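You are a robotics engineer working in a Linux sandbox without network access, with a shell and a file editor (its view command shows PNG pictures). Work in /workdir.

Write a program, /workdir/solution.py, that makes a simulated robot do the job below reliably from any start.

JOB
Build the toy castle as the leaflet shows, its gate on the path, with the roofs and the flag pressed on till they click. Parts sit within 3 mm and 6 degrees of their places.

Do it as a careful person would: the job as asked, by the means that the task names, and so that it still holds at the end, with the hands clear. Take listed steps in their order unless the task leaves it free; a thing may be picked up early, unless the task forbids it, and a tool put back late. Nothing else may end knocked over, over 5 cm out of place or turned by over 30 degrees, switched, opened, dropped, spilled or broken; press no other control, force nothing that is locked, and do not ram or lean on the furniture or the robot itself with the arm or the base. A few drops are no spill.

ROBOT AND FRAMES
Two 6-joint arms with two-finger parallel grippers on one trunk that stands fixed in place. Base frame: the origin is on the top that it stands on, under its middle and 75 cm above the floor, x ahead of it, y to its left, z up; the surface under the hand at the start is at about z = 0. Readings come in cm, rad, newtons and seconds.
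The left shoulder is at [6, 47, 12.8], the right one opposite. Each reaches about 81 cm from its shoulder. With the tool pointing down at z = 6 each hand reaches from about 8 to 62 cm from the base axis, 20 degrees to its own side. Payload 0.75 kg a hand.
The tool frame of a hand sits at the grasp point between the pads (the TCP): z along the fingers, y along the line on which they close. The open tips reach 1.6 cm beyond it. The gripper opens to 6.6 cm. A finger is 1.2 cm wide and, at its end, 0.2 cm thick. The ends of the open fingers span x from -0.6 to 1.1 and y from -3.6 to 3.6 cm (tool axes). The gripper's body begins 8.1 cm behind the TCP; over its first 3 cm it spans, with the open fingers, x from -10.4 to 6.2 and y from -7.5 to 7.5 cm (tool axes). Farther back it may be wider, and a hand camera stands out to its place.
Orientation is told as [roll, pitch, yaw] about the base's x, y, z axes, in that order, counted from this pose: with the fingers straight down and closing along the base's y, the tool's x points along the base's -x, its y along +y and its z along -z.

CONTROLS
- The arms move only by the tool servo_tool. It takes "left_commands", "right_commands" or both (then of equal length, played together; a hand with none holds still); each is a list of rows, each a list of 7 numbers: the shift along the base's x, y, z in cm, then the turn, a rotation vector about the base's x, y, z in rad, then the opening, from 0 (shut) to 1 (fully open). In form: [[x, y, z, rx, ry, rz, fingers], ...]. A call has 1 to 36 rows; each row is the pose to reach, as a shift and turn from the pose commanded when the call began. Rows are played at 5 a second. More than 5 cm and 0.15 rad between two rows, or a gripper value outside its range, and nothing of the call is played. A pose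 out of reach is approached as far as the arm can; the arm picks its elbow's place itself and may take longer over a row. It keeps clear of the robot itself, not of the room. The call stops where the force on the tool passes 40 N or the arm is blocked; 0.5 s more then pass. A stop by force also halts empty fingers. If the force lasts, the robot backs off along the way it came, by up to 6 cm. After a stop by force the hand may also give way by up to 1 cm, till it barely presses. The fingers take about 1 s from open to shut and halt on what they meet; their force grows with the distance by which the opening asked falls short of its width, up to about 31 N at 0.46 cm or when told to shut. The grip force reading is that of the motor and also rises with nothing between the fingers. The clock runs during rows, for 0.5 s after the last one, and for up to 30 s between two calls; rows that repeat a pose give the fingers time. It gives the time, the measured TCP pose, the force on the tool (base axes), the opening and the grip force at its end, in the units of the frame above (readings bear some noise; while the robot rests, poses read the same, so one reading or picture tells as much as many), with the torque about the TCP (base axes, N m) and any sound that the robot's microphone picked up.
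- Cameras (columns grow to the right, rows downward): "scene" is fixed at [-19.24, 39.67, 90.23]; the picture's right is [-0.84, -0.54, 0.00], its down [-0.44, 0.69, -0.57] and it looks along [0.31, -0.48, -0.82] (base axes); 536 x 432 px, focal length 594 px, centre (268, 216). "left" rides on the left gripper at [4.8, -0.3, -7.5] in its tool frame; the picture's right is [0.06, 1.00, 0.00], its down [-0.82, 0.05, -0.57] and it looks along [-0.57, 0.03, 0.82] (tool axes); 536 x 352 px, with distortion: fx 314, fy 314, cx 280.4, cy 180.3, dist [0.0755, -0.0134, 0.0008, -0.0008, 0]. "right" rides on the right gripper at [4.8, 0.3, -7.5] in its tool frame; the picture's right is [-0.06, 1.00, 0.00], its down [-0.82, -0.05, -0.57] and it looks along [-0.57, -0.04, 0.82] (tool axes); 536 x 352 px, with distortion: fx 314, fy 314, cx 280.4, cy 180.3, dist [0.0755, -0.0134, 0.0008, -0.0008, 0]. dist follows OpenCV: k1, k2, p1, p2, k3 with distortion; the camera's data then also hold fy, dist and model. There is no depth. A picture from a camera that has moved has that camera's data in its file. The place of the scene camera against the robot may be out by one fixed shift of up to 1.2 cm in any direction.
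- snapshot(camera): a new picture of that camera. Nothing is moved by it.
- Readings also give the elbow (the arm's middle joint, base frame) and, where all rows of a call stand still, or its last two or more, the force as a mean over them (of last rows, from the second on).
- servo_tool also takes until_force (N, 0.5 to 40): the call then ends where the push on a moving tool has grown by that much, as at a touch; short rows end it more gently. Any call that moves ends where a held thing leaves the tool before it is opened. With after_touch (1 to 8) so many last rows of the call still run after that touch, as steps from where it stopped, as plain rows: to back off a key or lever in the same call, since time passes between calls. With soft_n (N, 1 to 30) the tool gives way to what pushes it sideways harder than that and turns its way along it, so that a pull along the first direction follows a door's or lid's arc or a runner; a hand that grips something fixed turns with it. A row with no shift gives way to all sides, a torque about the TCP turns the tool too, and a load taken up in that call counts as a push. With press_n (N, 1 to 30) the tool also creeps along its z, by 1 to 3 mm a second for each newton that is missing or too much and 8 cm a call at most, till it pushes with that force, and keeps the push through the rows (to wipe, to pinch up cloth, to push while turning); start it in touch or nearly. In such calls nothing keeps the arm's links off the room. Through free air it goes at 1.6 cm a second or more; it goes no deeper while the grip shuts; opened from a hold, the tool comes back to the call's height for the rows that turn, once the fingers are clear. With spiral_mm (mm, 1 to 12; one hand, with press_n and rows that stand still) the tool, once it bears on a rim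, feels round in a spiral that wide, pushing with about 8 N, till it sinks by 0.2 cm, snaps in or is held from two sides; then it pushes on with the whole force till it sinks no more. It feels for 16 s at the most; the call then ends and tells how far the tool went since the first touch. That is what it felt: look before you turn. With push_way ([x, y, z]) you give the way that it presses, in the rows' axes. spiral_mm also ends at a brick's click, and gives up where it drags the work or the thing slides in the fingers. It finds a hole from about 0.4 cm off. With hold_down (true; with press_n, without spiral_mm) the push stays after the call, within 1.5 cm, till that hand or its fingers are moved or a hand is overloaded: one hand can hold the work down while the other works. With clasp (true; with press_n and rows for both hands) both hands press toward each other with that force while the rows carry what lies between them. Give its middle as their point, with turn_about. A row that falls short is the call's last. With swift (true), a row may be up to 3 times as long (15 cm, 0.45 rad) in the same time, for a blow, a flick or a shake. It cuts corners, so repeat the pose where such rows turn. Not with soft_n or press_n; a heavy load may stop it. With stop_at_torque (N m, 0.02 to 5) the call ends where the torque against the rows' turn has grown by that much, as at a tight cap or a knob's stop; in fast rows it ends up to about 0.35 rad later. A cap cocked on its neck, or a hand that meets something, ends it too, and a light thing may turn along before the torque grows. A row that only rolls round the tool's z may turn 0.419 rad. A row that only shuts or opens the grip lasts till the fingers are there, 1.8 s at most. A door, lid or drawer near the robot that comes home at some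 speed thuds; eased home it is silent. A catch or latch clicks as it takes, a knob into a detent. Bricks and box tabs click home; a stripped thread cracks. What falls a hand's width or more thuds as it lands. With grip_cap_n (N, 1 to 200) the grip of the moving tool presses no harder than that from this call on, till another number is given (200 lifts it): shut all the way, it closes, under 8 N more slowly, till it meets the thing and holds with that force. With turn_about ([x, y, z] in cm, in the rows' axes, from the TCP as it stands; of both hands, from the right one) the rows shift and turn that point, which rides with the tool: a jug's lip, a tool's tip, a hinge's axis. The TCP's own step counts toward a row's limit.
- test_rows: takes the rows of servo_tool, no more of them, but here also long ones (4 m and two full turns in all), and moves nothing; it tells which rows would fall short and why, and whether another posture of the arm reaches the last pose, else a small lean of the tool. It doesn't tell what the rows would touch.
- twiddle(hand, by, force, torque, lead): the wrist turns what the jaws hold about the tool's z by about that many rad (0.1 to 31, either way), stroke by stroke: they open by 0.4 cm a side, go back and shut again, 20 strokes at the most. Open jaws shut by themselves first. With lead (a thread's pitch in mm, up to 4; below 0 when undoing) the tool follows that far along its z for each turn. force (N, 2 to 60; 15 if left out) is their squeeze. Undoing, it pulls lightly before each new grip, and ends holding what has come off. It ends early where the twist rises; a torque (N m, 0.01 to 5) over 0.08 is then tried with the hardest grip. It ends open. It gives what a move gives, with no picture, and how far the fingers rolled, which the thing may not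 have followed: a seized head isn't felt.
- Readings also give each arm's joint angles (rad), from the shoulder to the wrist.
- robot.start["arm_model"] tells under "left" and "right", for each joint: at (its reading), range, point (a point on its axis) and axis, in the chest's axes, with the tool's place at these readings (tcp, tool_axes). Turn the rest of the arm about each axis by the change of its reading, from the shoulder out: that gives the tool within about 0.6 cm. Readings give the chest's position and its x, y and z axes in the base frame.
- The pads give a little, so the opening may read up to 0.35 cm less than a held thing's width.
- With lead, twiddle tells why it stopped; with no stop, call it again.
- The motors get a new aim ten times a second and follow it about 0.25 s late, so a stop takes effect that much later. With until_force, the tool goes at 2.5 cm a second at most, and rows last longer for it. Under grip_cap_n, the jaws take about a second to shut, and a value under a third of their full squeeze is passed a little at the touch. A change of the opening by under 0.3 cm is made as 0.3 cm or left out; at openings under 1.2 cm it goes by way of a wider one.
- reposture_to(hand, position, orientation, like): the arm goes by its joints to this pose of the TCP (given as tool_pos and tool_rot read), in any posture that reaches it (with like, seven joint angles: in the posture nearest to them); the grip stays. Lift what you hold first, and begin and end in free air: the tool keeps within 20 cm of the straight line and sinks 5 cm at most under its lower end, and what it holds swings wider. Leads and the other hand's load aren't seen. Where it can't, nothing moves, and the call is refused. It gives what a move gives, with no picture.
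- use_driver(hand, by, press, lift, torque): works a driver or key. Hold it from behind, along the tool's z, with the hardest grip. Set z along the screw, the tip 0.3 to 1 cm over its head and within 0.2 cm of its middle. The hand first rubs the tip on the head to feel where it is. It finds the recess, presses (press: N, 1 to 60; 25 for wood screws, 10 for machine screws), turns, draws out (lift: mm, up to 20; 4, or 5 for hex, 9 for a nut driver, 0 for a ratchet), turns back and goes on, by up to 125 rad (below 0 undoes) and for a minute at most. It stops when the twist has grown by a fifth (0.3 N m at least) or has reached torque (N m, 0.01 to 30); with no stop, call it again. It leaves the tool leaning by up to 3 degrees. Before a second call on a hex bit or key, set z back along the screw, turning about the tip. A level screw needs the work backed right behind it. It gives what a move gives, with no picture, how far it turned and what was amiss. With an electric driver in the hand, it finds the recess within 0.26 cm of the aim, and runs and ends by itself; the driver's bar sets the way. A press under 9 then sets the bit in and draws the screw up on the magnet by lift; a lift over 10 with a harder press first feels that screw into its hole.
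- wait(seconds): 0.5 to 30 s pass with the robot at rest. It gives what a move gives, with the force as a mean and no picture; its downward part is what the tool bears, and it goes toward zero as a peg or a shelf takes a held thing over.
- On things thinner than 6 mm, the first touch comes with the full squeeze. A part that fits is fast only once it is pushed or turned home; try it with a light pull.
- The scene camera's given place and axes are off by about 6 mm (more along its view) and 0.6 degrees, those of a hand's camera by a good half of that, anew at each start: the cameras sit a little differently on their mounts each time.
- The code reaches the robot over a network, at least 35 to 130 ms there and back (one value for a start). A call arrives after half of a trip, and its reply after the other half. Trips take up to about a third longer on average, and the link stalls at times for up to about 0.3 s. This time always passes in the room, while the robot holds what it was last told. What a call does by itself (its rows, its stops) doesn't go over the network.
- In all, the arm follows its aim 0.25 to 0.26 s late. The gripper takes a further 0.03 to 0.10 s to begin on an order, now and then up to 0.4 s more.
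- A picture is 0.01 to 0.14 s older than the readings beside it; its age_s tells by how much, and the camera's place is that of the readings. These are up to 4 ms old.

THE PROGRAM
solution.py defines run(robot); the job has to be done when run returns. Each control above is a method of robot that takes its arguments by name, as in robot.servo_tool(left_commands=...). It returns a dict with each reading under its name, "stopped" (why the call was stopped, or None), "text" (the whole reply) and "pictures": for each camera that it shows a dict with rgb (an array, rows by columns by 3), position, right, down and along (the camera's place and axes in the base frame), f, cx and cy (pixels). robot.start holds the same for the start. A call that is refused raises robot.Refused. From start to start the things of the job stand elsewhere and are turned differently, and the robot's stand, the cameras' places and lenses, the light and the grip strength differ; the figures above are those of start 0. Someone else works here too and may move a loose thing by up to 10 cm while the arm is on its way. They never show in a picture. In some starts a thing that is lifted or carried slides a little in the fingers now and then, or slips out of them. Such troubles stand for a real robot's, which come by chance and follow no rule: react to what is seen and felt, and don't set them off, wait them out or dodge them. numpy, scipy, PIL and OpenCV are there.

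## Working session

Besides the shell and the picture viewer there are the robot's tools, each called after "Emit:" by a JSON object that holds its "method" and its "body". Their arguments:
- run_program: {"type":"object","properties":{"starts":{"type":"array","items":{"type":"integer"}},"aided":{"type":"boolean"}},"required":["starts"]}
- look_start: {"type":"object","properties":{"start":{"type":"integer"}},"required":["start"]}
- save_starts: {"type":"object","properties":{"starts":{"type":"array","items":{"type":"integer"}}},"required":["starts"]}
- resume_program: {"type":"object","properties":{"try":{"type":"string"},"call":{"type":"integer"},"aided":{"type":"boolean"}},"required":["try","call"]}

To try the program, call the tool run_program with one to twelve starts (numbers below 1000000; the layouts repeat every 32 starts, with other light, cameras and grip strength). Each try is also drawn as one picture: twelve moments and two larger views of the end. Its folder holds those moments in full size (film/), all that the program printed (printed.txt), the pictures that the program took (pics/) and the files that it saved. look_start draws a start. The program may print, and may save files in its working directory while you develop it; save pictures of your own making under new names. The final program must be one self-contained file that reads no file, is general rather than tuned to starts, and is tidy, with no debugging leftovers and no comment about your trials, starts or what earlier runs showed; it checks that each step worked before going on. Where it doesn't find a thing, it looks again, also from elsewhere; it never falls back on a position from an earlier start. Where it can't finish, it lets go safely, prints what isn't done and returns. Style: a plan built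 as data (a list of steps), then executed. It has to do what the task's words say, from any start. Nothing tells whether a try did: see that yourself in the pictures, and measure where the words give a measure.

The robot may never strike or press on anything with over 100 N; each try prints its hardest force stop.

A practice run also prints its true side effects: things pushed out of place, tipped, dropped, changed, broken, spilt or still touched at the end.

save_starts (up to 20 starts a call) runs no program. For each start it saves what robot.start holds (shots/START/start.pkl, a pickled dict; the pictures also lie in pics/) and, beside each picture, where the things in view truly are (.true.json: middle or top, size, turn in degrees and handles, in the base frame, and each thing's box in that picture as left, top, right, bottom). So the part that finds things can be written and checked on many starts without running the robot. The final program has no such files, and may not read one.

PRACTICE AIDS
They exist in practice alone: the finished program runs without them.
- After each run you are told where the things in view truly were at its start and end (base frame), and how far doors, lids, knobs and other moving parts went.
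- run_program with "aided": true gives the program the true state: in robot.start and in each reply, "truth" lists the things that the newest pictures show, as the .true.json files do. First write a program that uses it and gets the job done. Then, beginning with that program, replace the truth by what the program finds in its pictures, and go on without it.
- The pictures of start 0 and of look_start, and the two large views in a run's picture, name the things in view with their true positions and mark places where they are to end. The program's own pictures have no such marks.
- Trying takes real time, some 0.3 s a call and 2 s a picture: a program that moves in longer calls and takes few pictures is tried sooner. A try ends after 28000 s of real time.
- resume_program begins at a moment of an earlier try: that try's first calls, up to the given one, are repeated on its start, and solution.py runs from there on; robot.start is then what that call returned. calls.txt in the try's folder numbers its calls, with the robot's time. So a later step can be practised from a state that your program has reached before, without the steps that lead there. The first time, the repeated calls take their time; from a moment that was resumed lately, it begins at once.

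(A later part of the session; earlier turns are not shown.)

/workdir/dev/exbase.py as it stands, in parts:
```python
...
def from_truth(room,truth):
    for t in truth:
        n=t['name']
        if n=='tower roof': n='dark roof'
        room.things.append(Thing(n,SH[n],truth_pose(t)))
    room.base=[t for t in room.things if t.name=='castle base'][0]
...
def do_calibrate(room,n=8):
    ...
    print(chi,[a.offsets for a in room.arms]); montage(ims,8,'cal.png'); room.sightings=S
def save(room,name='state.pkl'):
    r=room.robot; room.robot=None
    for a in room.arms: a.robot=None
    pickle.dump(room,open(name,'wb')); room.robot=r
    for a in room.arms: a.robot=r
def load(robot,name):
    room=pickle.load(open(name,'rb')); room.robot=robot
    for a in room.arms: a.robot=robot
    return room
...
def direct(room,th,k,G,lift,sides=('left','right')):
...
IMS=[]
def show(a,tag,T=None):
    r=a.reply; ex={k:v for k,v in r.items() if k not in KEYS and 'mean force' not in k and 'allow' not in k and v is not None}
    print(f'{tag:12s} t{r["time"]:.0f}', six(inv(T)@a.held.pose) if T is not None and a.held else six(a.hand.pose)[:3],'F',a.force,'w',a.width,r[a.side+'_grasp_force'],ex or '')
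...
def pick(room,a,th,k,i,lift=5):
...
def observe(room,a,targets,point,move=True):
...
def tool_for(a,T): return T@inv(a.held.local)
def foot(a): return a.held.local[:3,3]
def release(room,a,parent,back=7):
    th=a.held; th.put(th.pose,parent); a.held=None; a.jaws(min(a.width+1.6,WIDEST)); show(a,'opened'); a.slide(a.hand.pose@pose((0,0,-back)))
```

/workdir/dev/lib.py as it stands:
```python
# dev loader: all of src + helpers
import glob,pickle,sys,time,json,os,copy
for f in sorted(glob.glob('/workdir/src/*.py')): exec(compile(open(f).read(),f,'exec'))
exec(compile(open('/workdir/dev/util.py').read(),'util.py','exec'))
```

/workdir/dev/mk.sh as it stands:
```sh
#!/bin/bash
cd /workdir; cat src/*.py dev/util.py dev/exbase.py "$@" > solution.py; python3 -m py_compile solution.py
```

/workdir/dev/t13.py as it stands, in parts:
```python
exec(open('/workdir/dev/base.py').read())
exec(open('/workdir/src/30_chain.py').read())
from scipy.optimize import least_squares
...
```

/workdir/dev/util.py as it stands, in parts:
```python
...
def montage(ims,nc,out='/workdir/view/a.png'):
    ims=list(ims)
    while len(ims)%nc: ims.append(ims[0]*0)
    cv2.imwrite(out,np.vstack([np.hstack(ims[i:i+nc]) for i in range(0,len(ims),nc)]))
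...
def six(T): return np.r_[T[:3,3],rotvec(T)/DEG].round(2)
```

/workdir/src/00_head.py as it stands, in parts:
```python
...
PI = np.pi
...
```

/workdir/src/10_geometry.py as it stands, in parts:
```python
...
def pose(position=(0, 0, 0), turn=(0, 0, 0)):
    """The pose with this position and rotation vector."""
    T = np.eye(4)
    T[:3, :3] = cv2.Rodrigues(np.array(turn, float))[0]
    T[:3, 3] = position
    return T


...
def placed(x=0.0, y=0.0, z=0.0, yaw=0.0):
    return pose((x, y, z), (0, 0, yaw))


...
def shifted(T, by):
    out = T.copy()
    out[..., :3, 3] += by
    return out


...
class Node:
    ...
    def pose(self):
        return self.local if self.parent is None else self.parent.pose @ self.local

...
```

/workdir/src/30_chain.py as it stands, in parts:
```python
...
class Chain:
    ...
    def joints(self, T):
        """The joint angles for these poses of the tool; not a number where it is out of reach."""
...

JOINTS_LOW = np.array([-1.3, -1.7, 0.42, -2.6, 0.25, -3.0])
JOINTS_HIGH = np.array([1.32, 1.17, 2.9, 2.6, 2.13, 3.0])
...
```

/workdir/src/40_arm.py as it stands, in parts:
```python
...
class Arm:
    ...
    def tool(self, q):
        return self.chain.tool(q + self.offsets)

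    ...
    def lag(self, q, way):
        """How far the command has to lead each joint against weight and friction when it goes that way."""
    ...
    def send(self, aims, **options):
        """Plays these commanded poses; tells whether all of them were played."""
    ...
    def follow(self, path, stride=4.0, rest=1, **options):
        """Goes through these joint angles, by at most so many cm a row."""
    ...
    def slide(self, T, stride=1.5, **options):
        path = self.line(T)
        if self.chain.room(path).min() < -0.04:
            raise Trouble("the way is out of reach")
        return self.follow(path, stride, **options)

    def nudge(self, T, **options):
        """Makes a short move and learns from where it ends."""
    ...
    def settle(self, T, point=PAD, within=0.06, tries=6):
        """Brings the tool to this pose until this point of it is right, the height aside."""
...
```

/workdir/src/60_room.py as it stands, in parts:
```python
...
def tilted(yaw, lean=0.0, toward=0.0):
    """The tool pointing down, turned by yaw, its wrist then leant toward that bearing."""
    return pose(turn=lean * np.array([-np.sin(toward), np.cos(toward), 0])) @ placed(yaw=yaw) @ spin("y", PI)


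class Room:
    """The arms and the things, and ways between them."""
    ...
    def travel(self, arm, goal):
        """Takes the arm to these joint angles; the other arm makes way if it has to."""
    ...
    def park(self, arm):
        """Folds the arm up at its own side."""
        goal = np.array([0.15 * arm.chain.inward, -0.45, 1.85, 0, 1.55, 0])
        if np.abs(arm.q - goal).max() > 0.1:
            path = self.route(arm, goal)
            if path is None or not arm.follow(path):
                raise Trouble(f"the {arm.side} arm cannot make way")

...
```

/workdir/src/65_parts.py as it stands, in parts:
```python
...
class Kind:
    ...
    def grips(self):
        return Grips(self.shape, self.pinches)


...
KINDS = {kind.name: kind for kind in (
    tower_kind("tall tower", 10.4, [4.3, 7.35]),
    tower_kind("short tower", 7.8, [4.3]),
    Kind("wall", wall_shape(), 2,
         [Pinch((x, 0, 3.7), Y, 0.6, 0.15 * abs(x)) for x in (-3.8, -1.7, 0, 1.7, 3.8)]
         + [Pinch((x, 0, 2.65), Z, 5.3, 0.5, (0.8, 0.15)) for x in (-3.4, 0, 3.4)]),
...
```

View /workdir/runs/012_start2/a.png

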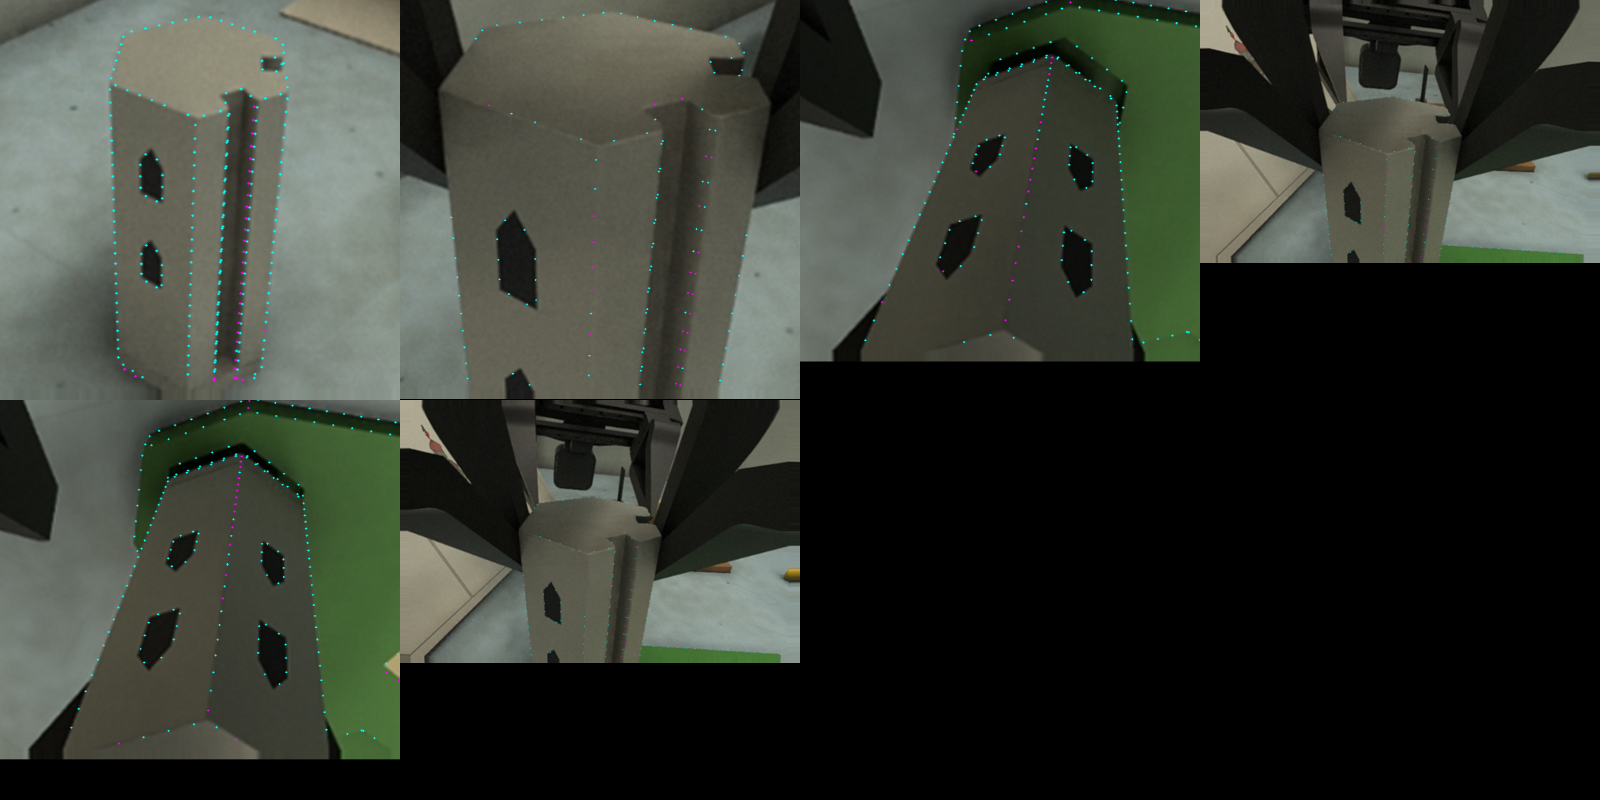

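```bash
cd /workdir && tail -8 runs/012_start2/calls.txt | cut -c1-200
```

```text
54 84.5 s servo_tool
55 85.5 s servo_tool
56 86.4 s servo_tool
57 87.6 s servo_tool
58 88.5 s servo_tool
59 89.5 s servo_tool
60 89.5 s snapshot
61 89.6 s snapshot
```

```bash
cd /workdir && python3 - <<'EOF'
s=open('dev/exbase.py').read()
s=s.replace("def save(room,name='state.pkl'):\n","def _mod():\n    import types; m=types.ModuleType('<run_path>'); m.__dict__.update(globals()); sys.modules['<run_path>']=m\ndef save(room,name='state.pkl'):\n    _mod()\n")
s=s.replace("def load(robot,name):\n","def load(robot,name):\n    _mod()\n")
open('dev/exbase.py','w').write(s)
s=open('src/30_chain.py').read()
s=s.replace("-1.7, 0.42,","-1.7, 0.55,")
open('src/30_chain.py','w').write(s)
EOF
cat > dev/ex8.py <<'EOF'
def run(robot):
    room=Room(robot); from_truth(room,robot.start['truth']); do_calibrate(room); room.park(room.arms[1])
    th=[t for t in room.things if t.name=='tall tower'][0]; k=KINDS['tall tower']; G=SOCK[0]
    c,a,i,tw=direct(room,th,k,room.base.pose@G,2.3); print(c,a.side,six(k.grips.tools[i]))
    pick(room,a,th,k,i)
    H=lambda z,d=np.eye(4):tool_for(a,shifted(room.base.pose@G@d,z*Z))
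    room.travel(a,a.joints(H(4.5))); a.nudge(H(2.5)); a.nudge(H(1.6)); print(a.q)
    observe(room,a,[room.base],(room.base.pose@G)[:3,3]+1*Z)
    for d in (placed(),placed(.1),placed(0,.12),placed(.2),placed(0,.3),placed(yaw=.07)):
        print('OFFSET',six(d)); a.nudge(H(1.3,d)); ok=a.settle(H(1.3,d),foot(a),.04); show(a,f'settled {ok}',room.base.pose@G)
        for z in (.9,.5,.1,-.3):
            a.slide(H(z,d)); show(a,f'  z {z}',room.base.pose@G)
        a.slide(H(1.6,d)); observe(room,a,[room.base],None,False)
    a.settle(H(1.3),foot(a),.04); a.slide(H(-.3)); show(a,'in',room.base.pose@G)
    for dx in (.5,1,0):
        a.slide(H(0,placed(dx))); show(a,f'push {dx}',room.base.pose@G); observe(room,a,[room.base],None,False)
    release(room,a,room.base)
    montage(IMS[:8],4,'a.png'); save(room)
EOF
dev/mk.sh dev/ex8.py
```

```text
(no output)
```

Emit:
{"method": "run_program", "body": {"starts": [5], "aided": true}}

```text
start 5: the program ran to its end; ended at 184 s after 148 calls; force stops 0; side effects: none; picture: runs/013_start5/film.png
truly, at the start (base frame, cm): castle base middle [25.8, -5.4, 0.7], turned 147.0 degrees; short tower middle [30.7, 38.1, 3.9], turned -171.0 degrees; short tower middle [13.8, 35.6, 3.9], turned -177.0 degrees; tall tower middle [34.6, 19.8, 5.2], turned 133.0 degrees; castle wall middle [29.8, -29.9, 3.6], turned -102.0 degrees; castle wall middle [34.7, -30.9, 3.6], turned -102.0 degrees; gate wall middle [10.6, -10.6, 2.9], turned -155.0 degrees; portcullis middle [36.3, -41.9, 4.6], turned -102.0 degrees; tower roof middle [28.2, 30.1, 2.5], turned 54.0 degrees; tower roof middle [42.5, 37.7, 2.5], turned -108.0 degrees; tower roof middle [26.7, 19.8, 2.5], turned 98.0 degrees; toy flag middle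 [31.5, -18.5, 0.4], turned 10.0 degrees; slotted board middle [33.9, -34.7, 1.2], turned -102.0 degrees; leaflet middle [56.9, 1.0, 13.3], turned -76.0 degrees
truly, at the end (base frame, cm): castle base middle [26.1, -4.8, 0.7], turned 147.0 degrees; short tower middle [30.7, 38.1, 3.9], turned -171.0 degrees; short tower middle [13.8, 35.6, 3.9], turned -177.0 degrees; tall tower middle [23.1, -9.5, 5.7], turned 58.0 degrees; castle wall middle [29.8, -29.9, 3.6], turned -102.0 degrees; castle wall middle [34.7, -30.9, 3.6], turned -102.0 degrees; gate wall middle [10.6, -10.6, 2.9], turned -155.0 degrees; portcullis middle [36.3, -41.9, 4.6], turned -102.0 degrees; tower roof middle [28.2, 30.1, 2.5], turned 54.0 degrees; tower roof middle [42.5, 37.7, 2.5], turned -108.0 degrees; tower roof middle [26.7, 19.8, 2.5], turned 98.0 degrees; toy flag middle [31.5, -18.5, 0.4], turned 10.0 degrees; slotted board middle [33.9, -34.7, 1.2], turned -102.0 degrees; leaflet middle [56.9, 1.0, 13.3], turned -76.0 degrees
z 0.5      t137 [ 0.11 -0.01  0.63 -0.06  0.32 -0.07] F [-1.4  4.7 -1.2] w 4.32 27.1 
  z 0.1      t138 [ 0.1  -0.05  0.03 -0.14  0.28  0.1 ] F [  6.2 -15.7  15. ] w 4.32 27.0 
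  z -0.3     t140 [ 0.04 -0.07  0.02 -0.21  0.39  0.12] F [  5.8 -12.   16.3] w 4.32 27.6 
observe [(198, 217), (150, 161), (137, 223), (8, 8)] grip [-0.    0.   -0.    0.04  0.37  0.04] base [ 0.02 -0.08  0.   -0.03  0.03 -0.14]
OFFSET [0.  0.3 0.  0.  0.  0. ]
settled False t149 [-0.05  0.33  1.59 -0.19  0.41  0.15] F [-4.2  9.   0.6] w 4.32 26.9 
  z 0.9      t150 [-0.02  0.37  0.87  0.19  0.05 -0.05] F [-5.6 20.9 -0.5] w 4.32 26.9 
  z 0.5      t151 [-0.18  0.17  0.86 -0.37  0.39  0.06] F [  8.7 -23.6   3.8] w 4.32 27.0 
  z 0.1      t152 [-0.19  0.12  0.82 -0.4   0.58 -0.03] F [  6.7 -13.9  17.6] w 4.32 27.4 
  z -0.3     t153 [-0.25  0.06  0.81 -0.61  0.86  0.12] F [  6.2 -11.3  19.6] w 4.32 27.1 
observe [(187, 216), (151, 160), (134, 223), (9, 9)] grip [-0.01  0.01 -0.01  0.27  0.11 -0.19] base [-0.02  0.02 -0.01  0.03  0.01 -0.1 ]
OFFSET [0.   0.   0.   0.   0.   4.01]
settled False t163 [-0.02 -0.    1.36 -0.03 -0.05  3.94] F [  6.5 -16.9  -1.6] w 4.32 27.0 
  z 0.9      t164 [-0.02  0.17  1.06  0.2   0.02  3.99] F [  9.9 -25.1   1.4] w 4.32 26.2 
  z 0.5      t165 [ 0.05  0.02  0.69 -0.08 -0.03  3.99] F [ 4.9 -7.7 11.1] w 4.32 27.2 
  z 0.1      t166 [ 0.03  0.    0.67 -0.09  0.07  3.94] F [ 4.6 -7.1 13.1] w 4.32 27.4 
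  z -0.3     t167 [-0.07 -0.02  0.66 -0.25  0.44  3.91] F [  5.6 -10.4  18.5] w 4.32 26.9 
observe [(165, 211), (152, 161), (125, 220), (7, 7)] grip [-0.02  0.    0.    0.14  0.75  0.04] base [-0.02  0.04 -0.01  0.08 -0.06  0.05]
in           t176 [-0.02 -0.04  0.06  0.08  0.17  0.41] F [  6.1 -12.3  14.2] w 4.32 27.0 
push 0.5     t178 [ 0.13  0.01  0.14 -0.03  0.12  0.03] F [  7.9 -24.4   0.1] w 4.32 27.5 
observe [(160, 180), (140, 156), (132, 219), (8, 8)] grip [ 0.01 -0.   -0.01  0.03  0.27  0.1 ] base [ 0.02 -0.06  0.03 -0.06 -0.04  0.02]
push 1       t179 [ 0.7   0.07  0.22 -0.08  0.17  0.07] F [  7.9 -25.    0.7] w 4.32 26.7 
observe [(146, 180), (138, 148), (132, 220), (8, 8)] grip [-0.    0.01 -0.    0.33  0.03  0.65] base [ 0.04 -0.6  -0.01  0.    0.02 -0.21]
push 0       t180 [ 0.07 -0.04  0.06  0.09 -0.08  0.34] F [-8.6 20.7 -0.5] w 4.32 26.7 
observe [(153, 181), (135, 150), (144, 220), (9, 9)] grip [ 0.01 -0.01 -0.   -0.23 -0.05 -0.42] base [-0.01 -0.03  0.01 -0.05  0.08  0.08]
opened       t182 [23.25 -9.34  9.35] F [0.3 1.5 2.4] w 5.9 0.1
```

```bash
cd /workdir; sed -n '18,200p' runs/013_start5/printed.txt | cut -c1-170
```

```text
1.7734716071703027 left [  -0.03    0.      9.64 -178.46    0.     23.49]
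found tall tower 0.76 [Match(count=350, hits=298)] [ 0.05 -0.14  0.04 -0.01  0.27  0.23]
at           t84 [34.67 20.09  9.63] F [ 0.9 -0.8  5.7] w 6.08 0.1 
[ 0.12  0.11  0.02  0.01 -0.02  0.33]
shut         t85 [34.67 20.1   9.43] F [ 0.8 -1.2  6.7] w 4.32 26.9 
lifted       t88 [34.65 20.04 14.16] F [ 1.7 -2.1 -6.1] w 4.32 27.1 
in hand [Match(count=231, hits=130)] [-0.18 -0.02 -0.24  0.15  0.12  0.21] [0.024 0.012 0.012 0.002 0.003 0.005]
[-1.204  0.822  0.696 -0.24   1.452  0.977]
observe [(175, 210), (151, 161), (143, 231), (8, 8)] grip [ 0.01  0.   -0.01  0.03 -0.06 -0.14] base [ 0.08  0.03 -0.11 -0.14 -0.15 -0.01]
OFFSET [0. 0. 0. 0. 0. 0.]
settled True t100 [ 0.03  0.02  1.31  0.07 -0.04 -0.05] F [  6.2 -14.3  -0.8] w 4.32 26.7 
  z 0.9      t101 [-0.06 -0.1   0.87 -0.07  0.12  0.16] F [ 11.1 -26.5   2.1] w 4.32 27.2 
  z 0.5      t102 [-0.05 -0.06  0.75 -0.15  0.13  0.23] F [ 10.3 -24.8   3.2] w 4.32 26.6 
  z 0.1      t104 [ 0.06 -0.05  0.65 -0.25  0.19  0.1 ] F [0.6 2.1 5.7] w 4.32 26.6 
  z -0.3     t105 [-0.06 -0.07  0.05 -0.32  0.41  0.25] F [ 3.  -4.3 13.1] w 4.32 26.8 
observe [(188, 215), (156, 164), (133, 228), (8, 8)] grip [-0.01 -0.01  0.   -0.25  0.63 -0.6 ] base [-0.    0.03  0.01 -0.06  0.05  0.19]
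OFFSET [0.1 0.  0.  0.  0.  0. ]
settled True t108 [ 0.13 -0.02  1.28 -0.13 -0.08  0.14] F [  8.5 -22.9   1.4] w 4.32 27.2 
  z 0.9      t110 [ 0.07  0.04  0.6   0.03  0.12 -0.2 ] F [ 3.6 -8.   4.1] w 4.32 27.1 
  z 0.5      t110 [ 0.09  0.05  0.59  0.04  0.06 -0.21] F [-7.2 19.7 -5.5] w 4.32 27.6 
  z 0.1      t112 [ 0.1   0.05  0.04  0.08  0.   -0.13] F [  6.3 -15.3   5.9] w 4.32 26.3 
  z -0.3     t112 [ 0.09  0.04  0.04 -0.01  0.06 -0.09] F [  6.7 -17.4   5.1] w 4.32 26.7 
observe [(183, 212), (156, 164), (140, 228), (6, 6)] grip [ 0.    0.01 -0.    0.24  0.05  0.45] base [ 0.03 -0.04 -0.03 -0.    0.   -0.03]
OFFSET [0.   0.12 0.   0.   0.   0.  ]
settled False t121 [ 0.08  0.2   0.87  0.25 -0.1   0.08] F [-3.2 11.3 -0.8] w 4.32 26.7 
  z 0.9      t123 [ 0.11  0.2   0.89  0.19 -0.34 -0.23] F [  5.7 -14.9  -0.2] w 4.32 26.7 
  z 0.5      t124 [ 0.02  0.08  0.78 -0.09  0.02 -0.16] F [ 10.  -25.5   2.6] w 4.32 27.2 
  z 0.1      t125 [ 0.04  0.02  0.42 -0.19  0.07 -0.15] F [  6.5 -14.3   2.7] w 4.32 27.1 
  z -0.3     t126 [ 0.02  0.02  0.07 -0.19  0.09  0.02] F [-0.3  6.5  6.8] w 4.32 27.9 
observe [(193, 216), (153, 162), (136, 226), (9, 9)] grip [-0.   -0.01  0.   -0.29  0.14 -0.57] base [ 0.04  0.02  0.02 -0.06 -0.01  0.09]
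OFFSET [0.2 0.  0.  0.  0.  0. ]
settled False t135 [ 0.14 -0.09  1.35 -0.29 -0.03  0.03] F [-1.   5.1 -6.7] w 4.32 27.0 
  z 0.9      t136 [ 0.11  0.04  0.72  0.1   0.27 -0.06] F [  7.  -22.2   0.6] w 4.32 27.1 
  z 0.5      t137 [ 0.11 -0.01  0.63 -0.06  0.32 -0.07] F [-1.4  4.7 -1.2] w 4.32 27.1 
  z 0.1      t138 [ 0.1  -0.05  0.03 -0.14  0.28  0.1 ] F [  6.2 -15.7  15. ] w 4.32 27.0 
  z -0.3     t140 [ 0.04 -0.07  0.02 -0.21  0.39  0.12] F [  5.8 -12.   16.3] w 4.32 27.6 
observe [(198, 217), (150, 161), (137, 223), (8, 8)] grip [-0.    0.   -0.    0.04  0.37  0.04] base [ 0.02 -0.08  0.   -0.03  0.03 -0.14]
OFFSET [0.  0.3 0.  0.  0.  0. ]
settled False t149 [-0.05  0.33  1.59 -0.19  0.41  0.15] F [-4.2  9.   0.6] w 4.32 26.9 
  z 0.9      t150 [-0.02  0.37  0.87  0.19  0.05 -0.05] F [-5.6 20.9 -0.5] w 4.32 26.9 
  z 0.5      t151 [-0.18  0.17  0.86 -0.37  0.39  0.06] F [  8.7 -23.6   3.8] w 4.32 27.0 
  z 0.1      t152 [-0.19  0.12  0.82 -0.4   0.58 -0.03] F [  6.7 -13.9  17.6] w 4.32 27.4 
  z -0.3     t153 [-0.25  0.06  0.81 -0.61  0.86  0.12] F [  6.2 -11.3  19.6] w 4.32 27.1 
observe [(187, 216), (151, 160), (134, 223), (9, 9)] grip [-0.01  0.01 -0.01  0.27  0.11 -0.19] base [-0.02  0.02 -0.01  0.03  0.01 -0.1 ]
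OFFSET [0.   0.   0.   0.   0.   4.01]
settled False t163 [-0.02 -0.    1.36 -0.03 -0.05  3.94] F [  6.5 -16.9  -1.6] w 4.32 27.0 
  z 0.9      t164 [-0.02  0.17  1.06  0.2   0.02  3.99] F [  9.9 -25.1   1.4] w 4.32 26.2 
  z 0.5      t165 [ 0.05  0.02  0.69 -0.08 -0.03  3.99] F [ 4.9 -7.7 11.1] w 4.32 27.2 
  z 0.1      t166 [ 0.03  0.    0.67 -0.09  0.07  3.94] F [ 4.6 -7.1 13.1] w 4.32 27.4 
  z -0.3     t167 [-0.07 -0.02  0.66 -0.25  0.44  3.91] F [  5.6 -10.4  18.5] w 4.32 26.9 
observe [(165, 211), (152, 161), (125, 220), (7, 7)] grip [-0.02  0.    0.    0.14  0.75  0.04] base [-0.02  0.04 -0.01  0.08 -0.06  0.05]
in           t176 [-0.02 -0.04  0.06  0.08  0.17  0.41] F [  6.1 -12.3  14.2] w 4.32 27.0 
push 0.5     t178 [ 0.13  0.01  0.14 -0.03  0.12  0.03] F [  7.9 -24.4   0.1] w 4.32 27.5 
observe [(160, 180), (140, 156), (132, 219), (8, 8)] grip [ 0.01 -0.   -0.01  0.03  0.27  0.1 ] base [ 0.02 -0.06  0.03 -0.06 -0.04  0.02]
push 1       t179 [ 0.7   0.07  0.22 -0.08  0.17  0.07] F [  7.9 -25.    0.7] w 4.32 26.7 
observe [(146, 180), (138, 148), (132, 220), (8, 8)] grip [-0.    0.01 -0.    0.33  0.03  0.65] base [ 0.04 -0.6  -0.01  0.    0.02 -0.21]
push 0       t180 [ 0.07 -0.04  0.06  0.09 -0.08  0.34] F [-8.6 20.7 -0.5] w 4.32 26.7 
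observe [(153, 181), (135, 150), (144, 220), (9, 9)] grip [ 0.01 -0.01 -0.   -0.23 -0.05 -0.42] base [-0.01 -0.03  0.01 -0.05  0.08  0.08]
opened       t182 [23.25 -9.34  9.35] F [0.3 1.5 2.4] w 5.9 0.1 
```

```bash
cd /workdir
python3 - <<'EOF'
s=open('/workdir/dev/util.py').read()
s+='''
if 'run_path' in __name__:
    _log=open('log.txt','w',buffering=1); _print=print
    def print(*a,**k): _print(*a,**k,file=_log)
'''
open('/workdir/dev/util.py','w').write(s)
EOF
cat > dev/ex9.py <<'EOF'
def run(robot):
    room=Room(robot); a=room.arms[0]; a.follow([a.q+[0,-.2,0,0,.1,0]]); room.park(room.arms[1]); R=[]
    q0=a.joints(shifted(tilted(-1.,.3,PI/2),[27,2,17])); room.travel(a,q0); print(q0)
    a.send([a.chain.tool(q0+a.lag(q0,0))]*2); c0=q0+a.lag(q0,0)
    for j in range(6):
        st=[.0012,.004,.002,.001,.001,.0015][j]
        for v in list(range(1,13))+list(range(11,-13,-1))+[-8,-4,0]:
            c=c0.copy(); c[j]+=v*st; a.send([a.chain.tool(c)]*2); R.append((j,c-c0,a.q-q0,a.reply['time']))
    pickle.dump(R,open('R.pkl','wb'))
EOF
dev/mk.sh dev/ex9.py
```

```text
(no output)
```

Emit:
{"method": "run_program", "body": {"starts": [5,7]}}

```text
start 5: the program ran to its end; ended at 240 s after 238 calls; force stops 0; side effects: none; picture: runs/014_start5/film.png
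truly, at the start (base frame, cm): castle base middle [25.8, -5.4, 0.7], turned 147.0 degrees; short tower middle [30.7, 38.1, 3.9], turned -171.0 degrees; short tower middle [13.8, 35.6, 3.9], turned -177.0 degrees; tall tower middle [34.6, 19.8, 5.2], turned 133.0 degrees; castle wall middle [29.8, -29.9, 3.6], turned -102.0 degrees; castle wall middle [34.7, -30.9, 3.6], turned -102.0 degrees; gate wall middle [10.6, -10.6, 2.9], turned -155.0 degrees; portcullis middle [36.3, -41.9, 4.6], turned -102.0 degrees; tower roof middle [28.2, 30.1, 2.5], turned 54.0 degrees; tower roof middle [42.5, 37.7, 2.5], turned -108.0 degrees; tower roof middle [26.7, 19.8, 2.5], turned 98.0 degrees; toy flag middle [31.5, -18.5, 0.4], turned 10.0 degrees; slotted board middle [33.9, -34.7, 1.2], turned -102.0 degrees; leaflet middle [56.9, 1.0, 13.3], turned -76.0 degrees
truly, at the end (base frame, cm): castle base middle [25.8, -5.4, 0.7], turned 147.0 degrees; short tower middle [30.7, 38.1, 3.9], turned -171.0 degrees; short tower middle [13.8, 35.6, 3.9], turned -177.0 degrees; tall tower middle [34.6, 19.8, 5.2], turned 133.0 degrees; castle wall middle [29.8, -29.9, 3.6], turned -102.0 degrees; castle wall middle [34.7, -30.9, 3.6], turned -102.0 degrees; gate wall middle [10.6, -10.6, 2.9], turned -155.0 degrees; portcullis middle [36.3, -41.9, 4.6], turned -102.0 degrees; tower roof middle [28.2, 30.1, 2.5], turned 54.0 degrees; tower roof middle [42.5, 37.7, 2.5], turned -108.0 degrees; tower roof middle [26.7, 19.8, 2.5], turned 98.0 degrees; toy flag middle [31.5, -18.5, 0.4], turned 10.0 degrees; slotted board middle [33.9, -34.7, 1.2], turned -102.0 degrees; leaflet middle [56.9, 1.0, 13.3], turned -76.0 degrees

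start 7: the program ran to its end; ended at 231 s after 238 calls; force stops 0; side effects: none; picture: runs/014_start7/film.png
truly, at the start (base frame, cm): castle base middle [26.8, 1.8, 0.7], turned 103.0 degrees; short tower middle [47.5, 30.3, 3.9], turned 22.0 degrees; short tower middle [40.1, 42.9, 3.9], turned -75.0 degrees; tall tower middle [17.0, 37.6, 5.2], turned -121.0 degrees; castle wall middle [25.3, -19.5, 3.6], turned -90.0 degrees; castle wall middle [30.3, -19.5, 3.6], turned -90.0 degrees; gate wall middle [18.1, -31.2, 2.9], turned -100.0 degrees; portcullis middle [34.2, -29.9, 4.6], turned -90.0 degrees; tower roof middle [37.4, 24.9, 2.5], turned -73.0 degrees; tower roof middle [18.1, 18.9, 2.5], turned -65.0 degrees; tower roof middle [33.8, 34.3, 2.5], turned 71.0 degrees; toy flag middle [48.0, -33.6, 0.4], turned -80.0 degrees; slotted board middle [30.3, -23.4, 1.2], turned -90.0 degrees; leaflet middle [54.1, -3.6, 13.3], turned -96.0 degrees
truly, at the end (base frame, cm): castle base middle [26.8, 1.8, 0.7], turned 103.0 degrees; short tower middle [47.5, 30.3, 3.9], turned 22.0 degrees; short tower middle [40.1, 42.9, 3.9], turned -75.0 degrees; castle wall middle [25.3, -19.5, 3.6], turned -90.0 degrees; castle wall middle [30.3, -19.5, 3.6], turned -90.0 degrees; gate wall middle [18.1, -31.2, 2.9], turned -100.0 degrees; portcullis middle [34.2, -29.9, 4.6], turned -90.0 degrees; tower roof middle [37.4, 24.9, 2.5], turned -73.0 degrees; tower roof middle [18.1, 18.9, 2.5], turned -65.0 degrees; tower roof middle [33.8, 34.3, 2.5], turned 71.0 degrees; toy flag middle [48.0, -33.6, 0.4], turned -80.0 degrees; leaflet middle [54.1, -3.6, 13.3], turned -96.0 degrees; slotted board middle [30.3, -23.4, 1.2], turned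 -90.0 degrees
```

```bash
cd /workdir; python3 -c "import matplotlib" ; cat > dev/plot.py <<'EOF'
import numpy as np,cv2
def plot(series,size=(400,300),title=''):
    im=np.full((size[1],size[0],3),255,np.uint8); P=np.vstack([np.column_stack(s[:2]) for s in series]); lo,hi=P.min(0),P.max(0); sp=np.maximum(hi-lo,1e-9)
    f=lambda p:np.round(((p-lo)/sp*[1,-1]+[0,1])*(np.array(size)-50)+[35,25]).astype(np.int32)
    for s,c in zip(series,[(200,0,0),(0,0,220),(0,150,0),(0,0,0),(200,0,200),(0,150,200)]*5):
        Q=f(np.column_stack(s[:2])); cv2.polylines(im,[Q],False,c,1,cv2.LINE_AA)
        for q in Q: cv2.circle(im,tuple(map(int,q)),2,c,-1)
    for t,p in((title,(40,14)),(f'{hi[1]:.1f}',(0,28)),(f'{lo[1]:.1f}',(0,size[1]-25)),(f'{lo[0]:.1f}',(30,size[1]-6)),(f'{hi[0]:.1f}',(size[0]-45,size[1]-6))): cv2.putText(im,t,p,0,.4,(0,0,0),1,cv2.LINE_AA)
    return im
EOF
python3 - <<'EOF'
exec(open('/workdir/dev/lib.py').read()); exec(open('/workdir/dev/plot.py').read())
D=[pickle.load(open(f,'rb')) for f in sorted(glob.glob('runs/014_*/R.pkl'))]
montage([plot([([r[1][j]*1000 for r in R if r[0]==j],[r[2][j]*1000 for r in R if r[0]==j]) for R in D],(500,330),f'joint {j}') for j in range(6)],3)
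for j in range(6): print(j,(np.ptp([r[2] for r in D[0] if r[0]==j],axis=0)*1000).round(1))
EOF
```

```text
0 [20.9  2.   9.7  3.6  7.2 10.6]
1 [ 4.5 58.8  6.3  5.5  8.4  7.9]
2 [ 3.3  8.6 47.9  4.  12.6  1. ]
3 [ 2.5  4.1 10.8 19.7  7.5  5.5]
4 [ 2.7  2.   9.6 10.5 14.2  7.6]
5 [ 1.5  2.   9.6  1.8 10.8 30.4]Traceback (most recent call last):
  File "<string>", line 1, in <module>
    import matplotlib
ModuleNotFoundError: No module named 'matplotlib'
```

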